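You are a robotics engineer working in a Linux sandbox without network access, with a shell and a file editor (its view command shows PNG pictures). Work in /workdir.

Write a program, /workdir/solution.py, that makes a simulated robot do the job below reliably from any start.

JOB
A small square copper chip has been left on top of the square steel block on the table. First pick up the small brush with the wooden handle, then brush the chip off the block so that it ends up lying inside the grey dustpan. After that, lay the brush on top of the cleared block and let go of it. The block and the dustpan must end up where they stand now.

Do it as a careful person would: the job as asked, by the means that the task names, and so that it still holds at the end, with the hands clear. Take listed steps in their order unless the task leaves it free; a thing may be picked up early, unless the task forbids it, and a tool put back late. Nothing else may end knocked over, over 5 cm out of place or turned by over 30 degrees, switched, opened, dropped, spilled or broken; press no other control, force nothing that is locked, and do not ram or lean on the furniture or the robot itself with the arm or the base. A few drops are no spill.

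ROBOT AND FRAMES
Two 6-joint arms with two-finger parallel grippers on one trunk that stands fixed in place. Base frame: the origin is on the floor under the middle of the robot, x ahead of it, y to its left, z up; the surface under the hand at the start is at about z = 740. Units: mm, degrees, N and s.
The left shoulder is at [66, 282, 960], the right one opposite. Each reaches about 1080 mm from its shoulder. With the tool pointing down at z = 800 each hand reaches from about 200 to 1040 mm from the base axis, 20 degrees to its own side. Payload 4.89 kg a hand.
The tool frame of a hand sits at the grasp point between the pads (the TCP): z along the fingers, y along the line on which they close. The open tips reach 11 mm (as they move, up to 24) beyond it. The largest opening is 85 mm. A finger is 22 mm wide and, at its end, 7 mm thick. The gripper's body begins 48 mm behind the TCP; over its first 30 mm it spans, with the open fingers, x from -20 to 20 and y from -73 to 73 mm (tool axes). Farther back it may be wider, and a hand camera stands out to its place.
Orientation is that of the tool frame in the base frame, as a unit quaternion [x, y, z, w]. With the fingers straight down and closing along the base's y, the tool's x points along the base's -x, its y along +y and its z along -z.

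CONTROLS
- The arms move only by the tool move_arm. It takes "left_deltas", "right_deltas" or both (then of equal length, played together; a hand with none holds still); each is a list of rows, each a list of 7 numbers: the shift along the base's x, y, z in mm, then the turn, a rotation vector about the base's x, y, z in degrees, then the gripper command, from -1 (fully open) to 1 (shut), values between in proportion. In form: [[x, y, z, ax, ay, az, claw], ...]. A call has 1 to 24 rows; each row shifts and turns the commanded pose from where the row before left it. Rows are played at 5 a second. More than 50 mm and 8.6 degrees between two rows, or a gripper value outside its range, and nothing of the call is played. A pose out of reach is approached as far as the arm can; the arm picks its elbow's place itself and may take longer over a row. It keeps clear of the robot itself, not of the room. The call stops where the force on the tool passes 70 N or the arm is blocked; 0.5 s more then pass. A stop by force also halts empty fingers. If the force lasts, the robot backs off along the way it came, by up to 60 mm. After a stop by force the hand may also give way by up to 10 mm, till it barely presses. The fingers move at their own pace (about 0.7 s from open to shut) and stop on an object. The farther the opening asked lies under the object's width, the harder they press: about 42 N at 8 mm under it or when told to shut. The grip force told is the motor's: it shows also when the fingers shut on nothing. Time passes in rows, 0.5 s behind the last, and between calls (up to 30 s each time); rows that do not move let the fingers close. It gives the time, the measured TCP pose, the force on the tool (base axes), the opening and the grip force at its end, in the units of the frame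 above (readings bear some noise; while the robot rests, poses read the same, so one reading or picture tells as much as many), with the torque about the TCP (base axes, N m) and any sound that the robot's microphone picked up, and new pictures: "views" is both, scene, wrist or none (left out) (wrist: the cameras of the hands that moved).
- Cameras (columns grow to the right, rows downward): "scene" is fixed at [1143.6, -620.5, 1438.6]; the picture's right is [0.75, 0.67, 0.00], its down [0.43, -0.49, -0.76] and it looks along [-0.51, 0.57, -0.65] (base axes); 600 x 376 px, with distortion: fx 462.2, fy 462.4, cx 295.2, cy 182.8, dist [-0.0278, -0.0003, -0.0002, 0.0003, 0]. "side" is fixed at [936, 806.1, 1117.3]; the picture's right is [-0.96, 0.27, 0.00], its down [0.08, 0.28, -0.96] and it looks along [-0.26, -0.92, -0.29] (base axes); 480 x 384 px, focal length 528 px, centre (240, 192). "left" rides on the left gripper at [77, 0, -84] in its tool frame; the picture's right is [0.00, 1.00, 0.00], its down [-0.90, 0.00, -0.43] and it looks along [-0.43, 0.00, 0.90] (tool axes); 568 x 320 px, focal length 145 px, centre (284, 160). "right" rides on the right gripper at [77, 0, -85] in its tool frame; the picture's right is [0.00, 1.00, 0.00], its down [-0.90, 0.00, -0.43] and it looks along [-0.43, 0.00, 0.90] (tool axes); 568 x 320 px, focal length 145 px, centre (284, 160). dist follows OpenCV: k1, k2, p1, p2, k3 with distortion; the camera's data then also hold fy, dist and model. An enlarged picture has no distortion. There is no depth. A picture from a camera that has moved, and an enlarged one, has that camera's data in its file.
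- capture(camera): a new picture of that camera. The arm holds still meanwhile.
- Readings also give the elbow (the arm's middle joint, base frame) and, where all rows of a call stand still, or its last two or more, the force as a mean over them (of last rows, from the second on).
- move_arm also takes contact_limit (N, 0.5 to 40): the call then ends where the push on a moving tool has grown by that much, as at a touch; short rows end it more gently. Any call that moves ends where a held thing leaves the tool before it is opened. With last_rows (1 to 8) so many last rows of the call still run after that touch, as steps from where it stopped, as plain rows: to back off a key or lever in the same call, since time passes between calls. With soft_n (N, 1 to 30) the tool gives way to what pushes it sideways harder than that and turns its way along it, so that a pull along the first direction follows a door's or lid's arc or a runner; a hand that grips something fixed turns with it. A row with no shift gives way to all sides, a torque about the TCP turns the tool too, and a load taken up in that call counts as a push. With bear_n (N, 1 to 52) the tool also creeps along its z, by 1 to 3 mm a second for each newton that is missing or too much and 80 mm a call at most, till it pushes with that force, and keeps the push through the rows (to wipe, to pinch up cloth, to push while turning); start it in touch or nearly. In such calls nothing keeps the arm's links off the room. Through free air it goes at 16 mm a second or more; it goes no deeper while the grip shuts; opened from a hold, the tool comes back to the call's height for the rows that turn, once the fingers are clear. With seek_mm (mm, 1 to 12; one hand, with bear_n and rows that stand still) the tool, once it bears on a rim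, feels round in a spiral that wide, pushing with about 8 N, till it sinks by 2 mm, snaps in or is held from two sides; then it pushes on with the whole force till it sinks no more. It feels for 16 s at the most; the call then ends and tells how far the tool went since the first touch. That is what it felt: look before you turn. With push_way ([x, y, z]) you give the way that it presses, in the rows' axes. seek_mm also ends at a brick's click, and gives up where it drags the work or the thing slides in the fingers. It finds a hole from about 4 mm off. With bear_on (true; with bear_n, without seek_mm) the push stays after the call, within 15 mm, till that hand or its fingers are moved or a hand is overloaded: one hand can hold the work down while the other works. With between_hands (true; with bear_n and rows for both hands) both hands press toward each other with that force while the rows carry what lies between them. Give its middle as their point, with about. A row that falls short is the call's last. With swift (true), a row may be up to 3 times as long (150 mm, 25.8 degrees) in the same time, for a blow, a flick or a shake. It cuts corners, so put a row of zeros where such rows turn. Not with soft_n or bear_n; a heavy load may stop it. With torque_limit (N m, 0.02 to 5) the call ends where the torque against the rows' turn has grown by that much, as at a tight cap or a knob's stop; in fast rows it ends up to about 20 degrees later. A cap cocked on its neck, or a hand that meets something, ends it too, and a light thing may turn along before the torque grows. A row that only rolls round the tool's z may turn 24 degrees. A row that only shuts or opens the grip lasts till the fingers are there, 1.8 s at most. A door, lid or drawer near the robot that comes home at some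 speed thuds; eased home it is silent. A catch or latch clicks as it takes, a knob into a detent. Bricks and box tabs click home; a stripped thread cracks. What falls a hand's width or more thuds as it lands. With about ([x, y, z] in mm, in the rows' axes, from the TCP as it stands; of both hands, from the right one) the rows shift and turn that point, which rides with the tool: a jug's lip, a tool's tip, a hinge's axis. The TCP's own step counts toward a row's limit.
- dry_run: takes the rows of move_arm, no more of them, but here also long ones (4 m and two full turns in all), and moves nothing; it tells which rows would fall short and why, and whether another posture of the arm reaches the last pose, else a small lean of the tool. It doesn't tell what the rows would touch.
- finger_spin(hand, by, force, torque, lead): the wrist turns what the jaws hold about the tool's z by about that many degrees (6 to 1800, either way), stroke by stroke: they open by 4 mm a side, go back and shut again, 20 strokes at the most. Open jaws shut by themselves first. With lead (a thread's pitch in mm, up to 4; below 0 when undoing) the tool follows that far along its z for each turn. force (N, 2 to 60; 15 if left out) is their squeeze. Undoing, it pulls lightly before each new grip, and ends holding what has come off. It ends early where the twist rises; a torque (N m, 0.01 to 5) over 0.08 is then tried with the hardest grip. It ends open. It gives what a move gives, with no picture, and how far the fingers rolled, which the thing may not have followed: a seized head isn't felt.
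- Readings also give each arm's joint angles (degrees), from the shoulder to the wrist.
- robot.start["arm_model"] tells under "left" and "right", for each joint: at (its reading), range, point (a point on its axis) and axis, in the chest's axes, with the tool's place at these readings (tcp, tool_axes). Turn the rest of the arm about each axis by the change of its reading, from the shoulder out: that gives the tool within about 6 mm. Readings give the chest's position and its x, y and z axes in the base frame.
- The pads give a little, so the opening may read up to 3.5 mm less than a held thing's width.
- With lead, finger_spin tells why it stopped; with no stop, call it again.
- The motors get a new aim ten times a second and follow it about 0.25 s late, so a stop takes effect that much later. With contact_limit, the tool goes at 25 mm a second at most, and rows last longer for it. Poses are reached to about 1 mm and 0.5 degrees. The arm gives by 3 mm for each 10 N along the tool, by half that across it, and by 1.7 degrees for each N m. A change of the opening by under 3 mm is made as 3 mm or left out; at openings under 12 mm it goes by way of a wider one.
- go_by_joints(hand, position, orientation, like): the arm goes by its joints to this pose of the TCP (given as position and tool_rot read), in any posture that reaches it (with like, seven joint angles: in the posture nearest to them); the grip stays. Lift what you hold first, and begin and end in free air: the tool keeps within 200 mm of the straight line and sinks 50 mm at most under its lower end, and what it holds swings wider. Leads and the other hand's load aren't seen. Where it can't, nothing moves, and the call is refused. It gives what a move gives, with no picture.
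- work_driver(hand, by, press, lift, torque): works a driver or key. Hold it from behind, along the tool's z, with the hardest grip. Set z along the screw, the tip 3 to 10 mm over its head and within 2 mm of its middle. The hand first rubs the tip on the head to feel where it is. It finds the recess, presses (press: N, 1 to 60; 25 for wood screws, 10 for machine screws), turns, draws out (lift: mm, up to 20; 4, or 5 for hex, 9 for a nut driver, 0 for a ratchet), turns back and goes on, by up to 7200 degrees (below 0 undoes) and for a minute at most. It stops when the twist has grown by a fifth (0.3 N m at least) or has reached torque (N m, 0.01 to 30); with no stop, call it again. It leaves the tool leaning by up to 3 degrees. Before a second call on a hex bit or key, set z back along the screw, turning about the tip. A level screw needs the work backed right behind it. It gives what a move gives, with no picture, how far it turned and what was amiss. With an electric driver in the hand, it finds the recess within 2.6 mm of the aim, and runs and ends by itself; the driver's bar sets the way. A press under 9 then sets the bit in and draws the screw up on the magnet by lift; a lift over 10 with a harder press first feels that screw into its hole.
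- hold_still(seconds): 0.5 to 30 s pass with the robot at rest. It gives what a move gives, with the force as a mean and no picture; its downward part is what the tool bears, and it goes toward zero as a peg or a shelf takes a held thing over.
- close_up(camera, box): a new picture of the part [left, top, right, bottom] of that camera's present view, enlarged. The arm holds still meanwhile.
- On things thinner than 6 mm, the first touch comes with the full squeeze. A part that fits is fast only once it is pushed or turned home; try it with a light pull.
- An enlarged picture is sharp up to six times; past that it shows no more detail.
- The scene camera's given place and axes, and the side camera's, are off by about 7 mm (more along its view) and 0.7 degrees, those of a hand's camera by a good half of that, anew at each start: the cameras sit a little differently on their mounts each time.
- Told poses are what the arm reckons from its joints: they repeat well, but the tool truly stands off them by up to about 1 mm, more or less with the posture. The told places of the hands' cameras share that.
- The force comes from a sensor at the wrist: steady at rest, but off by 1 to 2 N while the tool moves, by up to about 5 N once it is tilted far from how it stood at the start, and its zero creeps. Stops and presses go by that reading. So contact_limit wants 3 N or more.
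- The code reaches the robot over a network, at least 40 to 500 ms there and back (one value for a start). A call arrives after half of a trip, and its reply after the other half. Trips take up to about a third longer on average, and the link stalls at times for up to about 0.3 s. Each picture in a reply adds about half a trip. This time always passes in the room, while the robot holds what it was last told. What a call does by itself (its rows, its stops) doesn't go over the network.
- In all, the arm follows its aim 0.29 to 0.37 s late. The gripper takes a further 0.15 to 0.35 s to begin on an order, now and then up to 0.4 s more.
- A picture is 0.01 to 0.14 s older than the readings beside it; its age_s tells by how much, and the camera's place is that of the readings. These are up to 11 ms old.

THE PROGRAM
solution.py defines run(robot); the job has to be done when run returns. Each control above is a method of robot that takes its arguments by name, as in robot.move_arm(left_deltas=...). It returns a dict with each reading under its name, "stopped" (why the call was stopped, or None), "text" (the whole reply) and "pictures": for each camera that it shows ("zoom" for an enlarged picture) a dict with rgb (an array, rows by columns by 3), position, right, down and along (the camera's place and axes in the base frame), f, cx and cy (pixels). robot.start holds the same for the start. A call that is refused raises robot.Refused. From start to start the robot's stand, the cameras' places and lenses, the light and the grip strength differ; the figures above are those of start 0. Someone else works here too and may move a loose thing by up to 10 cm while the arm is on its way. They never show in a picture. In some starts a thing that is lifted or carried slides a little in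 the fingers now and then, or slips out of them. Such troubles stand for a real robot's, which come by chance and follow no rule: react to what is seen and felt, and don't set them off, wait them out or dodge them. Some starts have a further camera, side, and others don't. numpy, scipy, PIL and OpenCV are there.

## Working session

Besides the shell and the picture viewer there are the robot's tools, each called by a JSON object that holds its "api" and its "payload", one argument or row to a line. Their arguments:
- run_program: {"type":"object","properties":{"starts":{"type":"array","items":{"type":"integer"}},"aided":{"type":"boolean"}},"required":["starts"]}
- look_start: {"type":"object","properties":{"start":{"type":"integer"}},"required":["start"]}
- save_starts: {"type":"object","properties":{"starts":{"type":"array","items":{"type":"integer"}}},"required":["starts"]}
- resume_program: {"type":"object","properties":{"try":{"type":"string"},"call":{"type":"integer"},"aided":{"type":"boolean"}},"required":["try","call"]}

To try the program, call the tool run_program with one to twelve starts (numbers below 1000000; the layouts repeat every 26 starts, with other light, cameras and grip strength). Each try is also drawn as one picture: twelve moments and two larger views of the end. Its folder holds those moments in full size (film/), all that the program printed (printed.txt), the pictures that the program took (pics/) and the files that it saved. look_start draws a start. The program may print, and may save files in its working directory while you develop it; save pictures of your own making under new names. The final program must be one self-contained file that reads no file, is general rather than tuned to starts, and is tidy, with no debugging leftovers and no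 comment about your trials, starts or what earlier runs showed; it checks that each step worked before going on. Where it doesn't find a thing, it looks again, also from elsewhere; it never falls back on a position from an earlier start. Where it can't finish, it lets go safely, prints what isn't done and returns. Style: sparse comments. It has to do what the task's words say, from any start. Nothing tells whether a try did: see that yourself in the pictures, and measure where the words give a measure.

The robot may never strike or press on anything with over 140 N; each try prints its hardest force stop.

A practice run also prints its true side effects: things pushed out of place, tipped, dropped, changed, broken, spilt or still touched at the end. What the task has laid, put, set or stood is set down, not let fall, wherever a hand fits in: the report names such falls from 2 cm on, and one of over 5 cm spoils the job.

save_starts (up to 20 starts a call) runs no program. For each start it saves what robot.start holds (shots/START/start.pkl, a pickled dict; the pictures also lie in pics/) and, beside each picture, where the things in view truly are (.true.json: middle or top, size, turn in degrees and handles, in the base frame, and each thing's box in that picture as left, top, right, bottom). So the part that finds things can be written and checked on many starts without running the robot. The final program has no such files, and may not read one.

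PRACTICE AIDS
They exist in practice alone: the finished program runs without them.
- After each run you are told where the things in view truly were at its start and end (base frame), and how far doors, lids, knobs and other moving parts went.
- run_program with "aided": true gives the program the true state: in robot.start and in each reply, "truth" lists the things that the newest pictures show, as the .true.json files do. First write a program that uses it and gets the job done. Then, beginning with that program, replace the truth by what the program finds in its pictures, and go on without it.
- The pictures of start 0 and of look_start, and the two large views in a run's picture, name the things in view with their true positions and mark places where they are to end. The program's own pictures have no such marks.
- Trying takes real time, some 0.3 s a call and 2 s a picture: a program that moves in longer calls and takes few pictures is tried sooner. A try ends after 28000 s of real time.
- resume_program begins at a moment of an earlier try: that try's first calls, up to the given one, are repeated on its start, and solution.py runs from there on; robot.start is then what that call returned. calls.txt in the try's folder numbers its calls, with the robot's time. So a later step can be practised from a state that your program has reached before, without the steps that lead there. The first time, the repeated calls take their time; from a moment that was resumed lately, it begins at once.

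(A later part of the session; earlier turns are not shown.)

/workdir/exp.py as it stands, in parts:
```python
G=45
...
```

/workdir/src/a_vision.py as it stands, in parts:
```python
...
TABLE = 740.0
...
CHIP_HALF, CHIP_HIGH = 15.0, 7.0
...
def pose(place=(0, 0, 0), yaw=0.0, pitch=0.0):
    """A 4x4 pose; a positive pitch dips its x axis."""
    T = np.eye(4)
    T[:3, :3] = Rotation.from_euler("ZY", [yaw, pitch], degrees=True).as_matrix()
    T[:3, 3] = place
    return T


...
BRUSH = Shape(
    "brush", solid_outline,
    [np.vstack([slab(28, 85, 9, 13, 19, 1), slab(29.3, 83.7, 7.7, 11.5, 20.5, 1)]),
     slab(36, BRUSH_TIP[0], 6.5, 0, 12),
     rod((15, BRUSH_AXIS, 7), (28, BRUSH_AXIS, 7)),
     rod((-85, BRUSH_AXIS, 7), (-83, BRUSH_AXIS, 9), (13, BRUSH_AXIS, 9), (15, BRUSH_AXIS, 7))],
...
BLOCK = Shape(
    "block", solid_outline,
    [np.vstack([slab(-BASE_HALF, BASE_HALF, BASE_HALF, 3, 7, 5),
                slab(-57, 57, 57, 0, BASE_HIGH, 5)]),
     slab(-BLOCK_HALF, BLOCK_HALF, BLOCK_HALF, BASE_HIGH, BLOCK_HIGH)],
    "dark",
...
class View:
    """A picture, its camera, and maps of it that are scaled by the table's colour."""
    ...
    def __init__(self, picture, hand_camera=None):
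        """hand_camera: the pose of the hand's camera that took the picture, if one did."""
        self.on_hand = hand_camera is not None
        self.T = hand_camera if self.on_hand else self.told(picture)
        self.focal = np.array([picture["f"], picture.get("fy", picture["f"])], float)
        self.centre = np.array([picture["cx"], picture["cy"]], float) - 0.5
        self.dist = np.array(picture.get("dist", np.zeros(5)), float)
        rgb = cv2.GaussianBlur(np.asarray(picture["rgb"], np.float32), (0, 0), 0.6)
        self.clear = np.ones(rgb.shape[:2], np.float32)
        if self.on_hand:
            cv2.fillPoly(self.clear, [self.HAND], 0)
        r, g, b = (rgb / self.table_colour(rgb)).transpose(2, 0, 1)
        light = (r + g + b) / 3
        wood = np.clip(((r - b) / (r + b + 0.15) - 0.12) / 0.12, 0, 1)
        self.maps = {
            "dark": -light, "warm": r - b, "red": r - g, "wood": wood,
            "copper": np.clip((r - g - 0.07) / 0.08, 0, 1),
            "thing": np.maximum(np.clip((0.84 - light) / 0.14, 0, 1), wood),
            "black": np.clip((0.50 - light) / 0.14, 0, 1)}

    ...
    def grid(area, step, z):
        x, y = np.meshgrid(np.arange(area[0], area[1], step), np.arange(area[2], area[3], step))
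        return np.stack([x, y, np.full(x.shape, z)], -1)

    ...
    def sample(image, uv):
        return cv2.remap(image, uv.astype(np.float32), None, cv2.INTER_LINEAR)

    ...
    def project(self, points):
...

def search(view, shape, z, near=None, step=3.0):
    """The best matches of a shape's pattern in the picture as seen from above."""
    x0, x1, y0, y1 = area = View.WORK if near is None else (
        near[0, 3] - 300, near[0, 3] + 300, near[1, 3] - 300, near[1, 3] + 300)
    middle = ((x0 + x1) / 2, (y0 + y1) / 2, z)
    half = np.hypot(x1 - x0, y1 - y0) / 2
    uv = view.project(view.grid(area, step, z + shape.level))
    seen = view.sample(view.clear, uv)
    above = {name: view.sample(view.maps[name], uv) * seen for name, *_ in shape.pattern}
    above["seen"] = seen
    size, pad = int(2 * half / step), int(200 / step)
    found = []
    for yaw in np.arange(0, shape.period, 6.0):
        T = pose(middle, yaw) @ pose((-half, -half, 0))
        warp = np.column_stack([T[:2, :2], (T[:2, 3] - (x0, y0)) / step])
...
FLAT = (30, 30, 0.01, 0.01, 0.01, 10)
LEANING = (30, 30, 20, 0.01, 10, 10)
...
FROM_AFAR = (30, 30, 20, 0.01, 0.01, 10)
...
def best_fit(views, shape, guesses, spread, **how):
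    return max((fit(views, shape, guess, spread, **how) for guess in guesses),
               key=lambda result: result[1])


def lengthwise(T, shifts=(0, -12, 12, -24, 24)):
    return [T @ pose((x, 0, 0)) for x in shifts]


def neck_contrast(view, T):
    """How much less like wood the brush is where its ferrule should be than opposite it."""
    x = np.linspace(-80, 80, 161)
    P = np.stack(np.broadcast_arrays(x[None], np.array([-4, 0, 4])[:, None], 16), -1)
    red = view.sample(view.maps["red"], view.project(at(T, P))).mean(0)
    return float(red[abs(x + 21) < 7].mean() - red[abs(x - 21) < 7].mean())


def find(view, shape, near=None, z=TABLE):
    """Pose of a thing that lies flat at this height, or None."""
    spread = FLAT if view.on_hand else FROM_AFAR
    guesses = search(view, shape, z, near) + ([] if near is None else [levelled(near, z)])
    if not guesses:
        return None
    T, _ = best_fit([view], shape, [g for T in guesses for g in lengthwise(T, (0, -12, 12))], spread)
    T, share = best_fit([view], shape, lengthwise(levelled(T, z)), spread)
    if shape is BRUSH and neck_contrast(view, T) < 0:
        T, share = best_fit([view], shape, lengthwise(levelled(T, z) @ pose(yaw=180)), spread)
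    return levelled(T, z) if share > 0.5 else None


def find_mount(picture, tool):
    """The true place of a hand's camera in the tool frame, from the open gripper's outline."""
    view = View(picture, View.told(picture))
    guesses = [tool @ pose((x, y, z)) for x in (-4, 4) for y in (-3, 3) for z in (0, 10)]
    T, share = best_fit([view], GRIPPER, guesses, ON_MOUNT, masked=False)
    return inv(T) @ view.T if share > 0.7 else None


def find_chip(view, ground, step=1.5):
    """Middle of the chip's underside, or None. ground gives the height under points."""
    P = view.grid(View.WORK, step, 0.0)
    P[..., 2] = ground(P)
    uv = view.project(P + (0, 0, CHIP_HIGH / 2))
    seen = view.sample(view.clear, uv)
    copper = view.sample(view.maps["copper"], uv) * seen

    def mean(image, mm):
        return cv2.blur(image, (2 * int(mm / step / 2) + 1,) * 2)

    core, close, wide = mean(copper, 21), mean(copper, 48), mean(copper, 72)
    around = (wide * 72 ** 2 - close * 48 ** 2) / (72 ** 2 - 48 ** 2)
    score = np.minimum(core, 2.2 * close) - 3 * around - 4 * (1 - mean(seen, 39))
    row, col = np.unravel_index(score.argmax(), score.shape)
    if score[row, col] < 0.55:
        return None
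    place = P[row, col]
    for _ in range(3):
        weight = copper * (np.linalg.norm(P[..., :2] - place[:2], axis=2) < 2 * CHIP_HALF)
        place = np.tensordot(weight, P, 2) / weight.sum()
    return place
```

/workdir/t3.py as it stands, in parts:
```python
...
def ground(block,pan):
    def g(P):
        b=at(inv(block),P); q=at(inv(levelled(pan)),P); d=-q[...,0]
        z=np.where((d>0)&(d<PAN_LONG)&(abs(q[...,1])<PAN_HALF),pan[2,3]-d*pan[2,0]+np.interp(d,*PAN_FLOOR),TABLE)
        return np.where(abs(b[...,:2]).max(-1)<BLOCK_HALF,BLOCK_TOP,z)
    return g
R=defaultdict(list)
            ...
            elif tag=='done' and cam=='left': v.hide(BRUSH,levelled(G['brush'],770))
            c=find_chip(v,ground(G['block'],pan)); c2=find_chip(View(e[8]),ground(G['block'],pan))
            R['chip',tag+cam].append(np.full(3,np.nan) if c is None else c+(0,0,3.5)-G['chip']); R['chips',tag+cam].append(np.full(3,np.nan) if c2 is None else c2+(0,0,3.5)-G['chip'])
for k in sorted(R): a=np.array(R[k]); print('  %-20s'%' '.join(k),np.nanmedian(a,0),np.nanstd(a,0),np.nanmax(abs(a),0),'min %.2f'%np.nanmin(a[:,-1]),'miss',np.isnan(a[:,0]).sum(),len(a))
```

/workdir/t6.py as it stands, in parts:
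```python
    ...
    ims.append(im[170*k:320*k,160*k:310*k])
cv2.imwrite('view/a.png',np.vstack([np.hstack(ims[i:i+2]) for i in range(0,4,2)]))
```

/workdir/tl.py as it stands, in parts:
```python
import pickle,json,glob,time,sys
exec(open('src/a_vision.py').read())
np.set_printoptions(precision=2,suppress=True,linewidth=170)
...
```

```bash
cd /workdir && python3 - <<'E' 2>&1 | grep -v Warn | tail -20
src=open('t3.py').read().split("for k in sorted(R)")[0]
src=src.replace("            R['chip',tag+cam]","""            if c is not None and np.linalg.norm(c[:2]-G['chip'][:2])>6:
                im=pic['rgb'][:,:,::-1].copy(); u=v.project(c); cv2.circle(im,(int(u[0]),int(u[1])),12,(0,255,0),1); ims.append(im); out.append((s,tag,c,G['chip']))
            R['chip',tag+cam]""").replace("print(","(lambda *a:0)(")
ims=[];out=[]
exec(src)
for o in out: print(o)
while len(ims)%3: ims.append(np.zeros_like(ims[0]))
cv2.imwrite('view/a.png',np.vstack([np.hstack(ims[i:i+3]) for i in range(0,len(ims),3)]))
E
```

```text
(0, 'pan', array([ 801.61, -154.87,  761.95]), array([ 802., -163.,  767.]))
(1, 'pan', array([ 457.63, -110.65,  740.  ]), array([800.,  70., 773.]))
(2, 'done', array([ 892.28, -196.41,  746.01]), array([ 893., -203.,  747.]))
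(3, 'lift', array([804.88, -94.98, 740.  ]), array([800., -30., 773.]))
(4, 'pan', array([ 458.93, -110.76,  740.  ]), array([800.,  70., 773.]))
(7, 'pan', array([801.2 , -53.17, 763.56]), array([801., -60., 764.]))
(8, 'swept', array([794.43, -60.85, 761.09]), array([798., -56., 763.]))
(8, 'pan', array([799.25, -61.48, 741.82]), array([ 800., -111.,  763.]))
(10, 'pan', array([ 458.41, -111.76,  740.  ]), array([800.,  70., 773.]))
(11, 'pan', array([796.44, -59.48, 740.81]), array([ 797., -112.,  765.]))
(11, 'pan', array([ 796.87, -104.95,  744.38]), array([ 797., -111.,  748.]))
```

View /workdir/view/a.png

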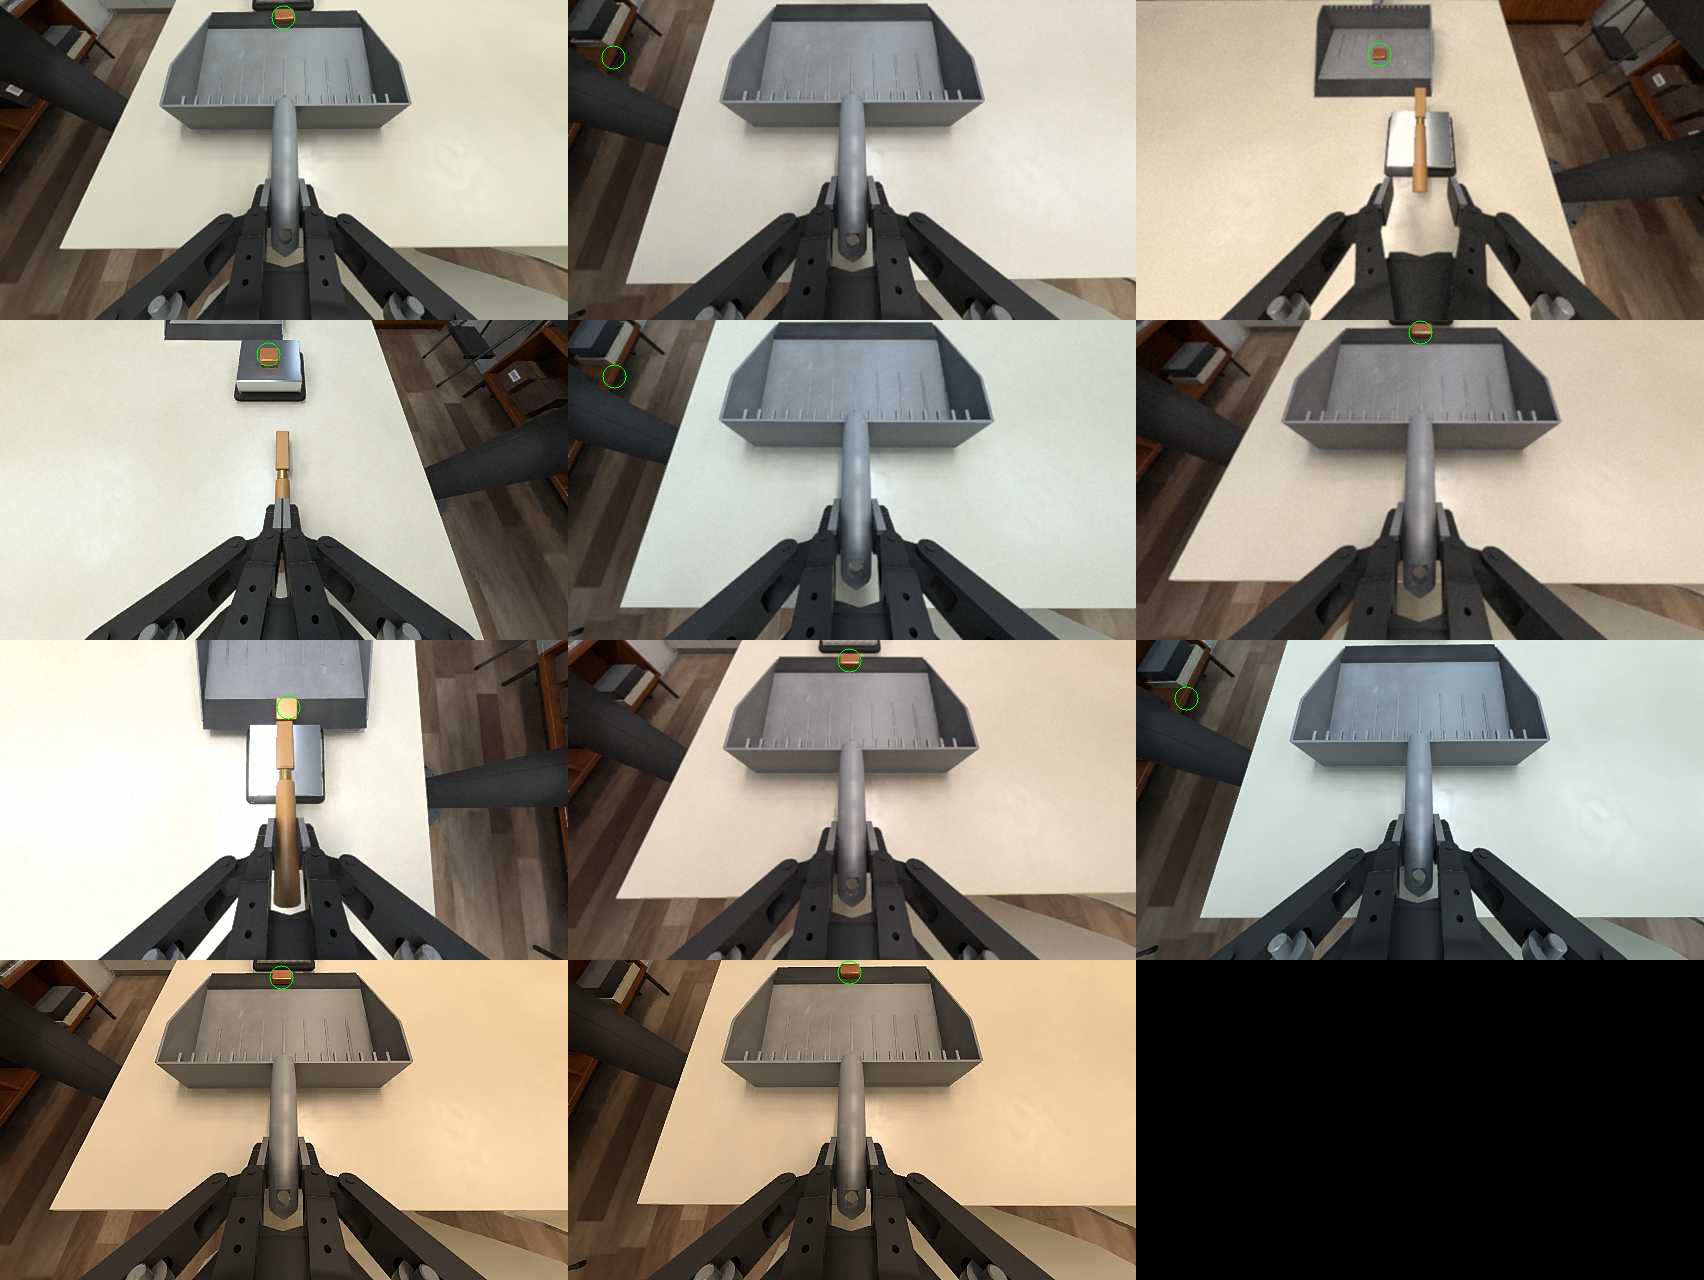

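```bash
cd /workdir && python3 - <<'E'
s=open('src/a_vision.py').read()
a=s.index("def find(view, shape"); b=s.index("def find_mount")
s=s[:a]+'''def find(view, shape, near=None):
    """Pose of a thing in the picture, or None."""
    spread = FROM_AFAR if not view.on_hand else FLAT if shape is BLOCK else LEANING
    guesses = search(view, shape, near) + ([] if near is None else [near])
    if not guesses:
        return None
    T, _ = best_fit([view], shape, guesses, spread)
    T, share = best_fit([view], shape, lengthwise(T), spread)
    if shape is BRUSH and neck_contrast(view, T) < 0:
        T, share = best_fit([view], shape, lengthwise(T @ pose(yaw=180)), spread)
    return T if share > 0.5 else None


'''+s[b:]
a=s.index("def find_chip")
s=s[:a]+'''def find_chip(view, ground, near, step=1.5):
    """Middle of the chip's underside, or None. ground gives the height under points."""
    P = view.grid((near[0] - 200, near[0] + 200, near[1] - 200, near[1] + 200), step, 0.0)
    P[..., 2] = ground(P)
    uv = view.project(P + (0, 0, CHIP_HIGH / 2))
    seen = view.sample(view.clear, uv)
    copper = view.sample(view.maps["copper"], uv) * seen
    ray = view.T[:3, 3] - P
    for height in (10, 15, 20, 25, 30):
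        over = P + ray * (height - CHIP_HIGH / 2) / ray[..., 2:]
        copper *= ground(over) < over[..., 2]

    def mean(image, mm):
        return cv2.blur(image, (2 * int(mm / step / 2) + 1,) * 2)

    core, close, wide = mean(copper, 21), mean(copper, 48), mean(copper, 72)
    around = (wide * 72 ** 2 - close * 48 ** 2) / (72 ** 2 - 48 ** 2)
    score = np.minimum(core, 2.5 * close) - 2 * around - 4 * (1 - mean(seen, 39))
    row, col = np.unravel_index(score.argmax(), score.shape)
    if score[row, col] < 0.55:
        return None
    place = P[row, col]
    for _ in range(3):
        weight = copper * (np.linalg.norm(P[..., :2] - place[:2], axis=2) < 2 * CHIP_HALF)
        place = np.tensordot(weight, P, 2) / weight.sum()
    return place
'''
s=s.replace('''def search(view, shape, z, near=None, step=3.0):''','''def search(view, shape, near=None, step=3.0):''')
s=s.replace('''    middle = ((x0 + x1) / 2, (y0 + y1) / 2, z)
''','''    middle = ((x0 + x1) / 2, (y0 + y1) / 2, TABLE)
''').replace("view.grid(area, step, z + shape.level)","view.grid(area, step, TABLE + shape.level)")
s=s.replace('''"copper": np.clip((r - g - 0.07) / 0.08, 0, 1),''','''"copper": np.clip(np.maximum(r - g - 0.08, r - b - 0.2) / 0.08, 0, 1),''')
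open('src/a_vision.py','w').write(s)
t=open('t3.py').read()
t=t.replace("find_chip(v,ground(G['block'],pan))","find_chip(v,ground(G['block'],pan),G['chip']+(15,20,0))").replace("find_chip(View(e[8]),ground(G['block'],pan))","find_chip(View(e[8]),ground(G['block'],pan),G['chip'])")
open('t3.py','w').write(t)
E
python3 t3.py 2>&1 | grep -E "^  (chip|brush|block|pan p)"
```

```text
  block flat           [  1.74   0.17   0.   -89.88   0.  ] [43.43 44.04 44.09 84.13 44.09] [99. 99. 99. 99. 99.] min -0.00 miss 0 11
  block lift           [ 0.52  0.02 -0.   -0.07 -0.  ] [ 1.57  0.38  0.   24.73  0.  ] [ 4.18  0.74  0.   89.69  0.  ] min -0.00 miss 0 12
  block look           [99. 99. 99. 99. 99.] [0. 0. 0. 0. 0.] [99 99 99 99 99] min 99.00 miss 0 11
  brush pre1           [ 4.59 -0.27 -2.36 -0.16  2.95] [2.36 0.39 2.69 0.15 1.02] [9.47 0.69 5.85 0.31 5.39] min 1.92 miss 0 12
  brush pre3           [ 1.53  0.08 -1.26 -0.1   1.07] [1.4  0.42 2.48 0.11 1.09] [3.93 1.16 4.97 0.25 3.11] min -0.70 miss 0 12
  chip doneleft        [ 1.6  -2.01  0.78] [1.15 3.35 1.12] [3.02 6.63 3.58] min -0.51 miss 0 11
  chip doneright       [0.4  2.29 0.78] [0.58 0.69 1.11] [1.14 3.58 3.61] min -0.56 miss 0 11
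  chip flatleft        [-0.04 -2.79  0.39] [0.56 3.5  1.61] [1.24 5.76 4.21] min -2.23 miss 1 11
  chip liftleft        [ 0.52 -0.97  0.5 ] [0.73 2.26 0.  ] [2.33 4.32 0.5 ] min 0.50 miss 0 12
  chip lookleft        [-0.18 -1.06  0.5 ] [0.53 1.28 0.  ] [0.99 2.19 0.5 ] min 0.50 miss 0 11
  chip overleft        [ 2.22 -1.65  0.79] [1.21 2.7  1.11] [3.02 5.44 3.57] min -0.51 miss 0 11
  chip panright        [-0.06  3.35  0.01] [0.45 1.62 1.35] [1.04 7.94 3.59] min -3.59 miss 39 72
  chip pushedleft      [-0.34  0.41  0.36] [0.75 1.46 1.34] [1.59 3.17 3.37] min -1.02 miss 3 11
  chip sweptleft       [-0.55 -2.43  0.27] [0.54 2.93 1.97] [1.58 4.89 6.02] min -1.45 miss 0 11
  chips doneleft       [2.42 4.86 0.76] [32.35 34.17  1.7 ] [108.66 112.99   3.72] min -3.45 miss 0 11
  chips doneright      [3.6  4.81 0.76] [ 8.84 12.53  1.17] [13.9  29.19  3.72] min -0.62 miss 0 11
  chips flatleft       [ 2.73  3.77 -0.39] [ 9.24 13.47  1.44] [17.12 27.23  3.21] min -3.21 miss 0 11
  chips liftleft       [3.5  5.63 0.5 ] [ 8.62 12.76  0.  ] [14.48 27.23  0.5 ] min 0.50 miss 0 12
  chips lookleft       [3.79 5.27 0.5 ] [ 8.92 13.24  0.  ] [14.49 27.57  0.5 ] min 0.50 miss 0 11
  chips overleft       [3.48 4.83 0.76] [ 8.81 12.57  1.17] [13.86 29.28  3.72] min -0.62 miss 0 11
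  chips panright       [3.64 5.09 0.5 ] [ 8.82 12.93  1.18] [17.36 29.5   4.65] min -4.65 miss 0 72
  chips pushedleft     [3.32 5.33 0.47] [ 8.99 12.78  1.25] [15.32 28.66  3.57] min -1.09 miss 0 11
  chips sweptleft      [2.59 5.17 0.55] [18.48 52.58  5.76] [ 57.43 181.44  18.5 ] min -18.50 miss 0 11
  pan pan              [-0.25  1.39 -0.51 -0.63  0.77] [0.79 0.58 1.2  0.95 0.08] [2.43 2.3  4.59 1.91 0.87] min 0.37 miss 0 72
  pan pheld            [-0.13  1.21 -0.33 -0.33  0.85] [0.37 0.46 1.1  0.84 0.04] [0.73 1.9  2.19 1.5  0.87] min 0.75 miss 0 11
  pan ppre             [ 2.22  0.07 -1.1   0.   -0.2 ] [0.74 0.84 1.89 0.11 0.31] [3.85 1.49 3.53 0.2  0.76] min -0.76 miss 0 11
```

```bash
cd /workdir && cat kin.py | head -60; cat runs/013_start3/printed.txt; sed -n 1,12p runs/013_start3/calls.txt
```

```text
import pickle,numpy as np
from scipy.spatial.transform import Rotation as Rot
from scipy.optimize import least_squares
d=pickle.load(open('/workdir/shots/0/start.pkl','rb'))
AM=d['arm_model']
def fk(hand,q):
    m=AM[hand]; R=np.eye(3); t=np.zeros(3)
    for i in range(7):
        if i==2: continue
        a=np.array(m['axis'][i]); p=np.array(m['point'][i])
        Ri=Rot.from_rotvec(a/np.linalg.norm(a)*np.radians(q[i]-m['at'][i])).as_matrix()
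        t=t+R@(p-Ri@p); R=R@Ri
    return R@np.array(m['tcp'])+t+[0,0,960.2], R@np.array(m['tool_axes']).T
def ik(hand,p,R,q0=None):
    m=AM[hand]; q0=np.array(m['at'] if q0 is None else q0)
    def f(q):
        pp,RR=fk(hand,q); return np.r_[pp-p,200*Rot.from_matrix(RR@R.T).as_rotvec(),q[2]]
    lo=np.array([-170,-95,-1,2,-66,-170,-400.]);hi=np.array([170,112,1,164,273,170,400.])
    r=least_squares(f,q0,bounds=(lo,hi))
    return r.x,np.linalg.norm(r.fun)
def frame(beta,tilt):
    b,t=np.radians([beta,tilt]); h=np.array([np.cos(b),np.sin(b),0]); up=np.array([0,0,1.])
    z=h*np.sin(t)-up*np.cos(t); x=h*np.cos(t)+up*np.sin(t)
    return np.c_[x,np.cross(z,x),z]
if __name__=='__main__':
    for hand,p,b,t in [('left',[780,220,765],-90,35),('left',[780,320,765],-90,35),('left',[780,420,765],-90,35),('left',[880,220,765],-90,35),('left',[880,320,765],-90,35),
        ('left',[880,-110,800],-90,0),('left',[880,-110,800],-90,15),('left',[880,-110,800],-90,25),('left',[880,-110,800],-90,35),
        ('left',[830,-120,800],-65,0),('left',[830,-120,800],-65,15),('left',[830,-120,800],-65,25),('left',[830,-140,800],-55,20),
        ('left',[810,-200,780],0,20),('left',[810,-200,780],0,30),('left',[850,-200,780],0,35),
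        ('right',[900,-426,789],90,0),('right',[900,-326,789],90,0),('right',[780,320,760],90,45),('right',[780,220,760],90,35)]:
        q0=np.array(AM[hand]['at']); q0[6]=100 if b<-30 else -150
        q,e=ik(hand,np.array(p,float),frame(b,t),q0)
        print(hand,p,b,t,np.round(q),round(e,1))
w 18.0 28.6 moved []
   STOP left 11.9 stopped in row 2 (left hand): the held thing left the tool; the comman
  slid lift [-35.8   0.2  34.6] 0 0 0.0
1 0.1 s capture
2 0.1 s capture
3 3.2 s move_arm
4 3.3 s capture
5 3.4 s capture
6 4.9 s move_arm
7 4.9 s capture
8 5.0 s capture
9 6.1 s move_arm
10 6.2 s capture
11 6.2 s capture
12 7.2 s move_arm
```

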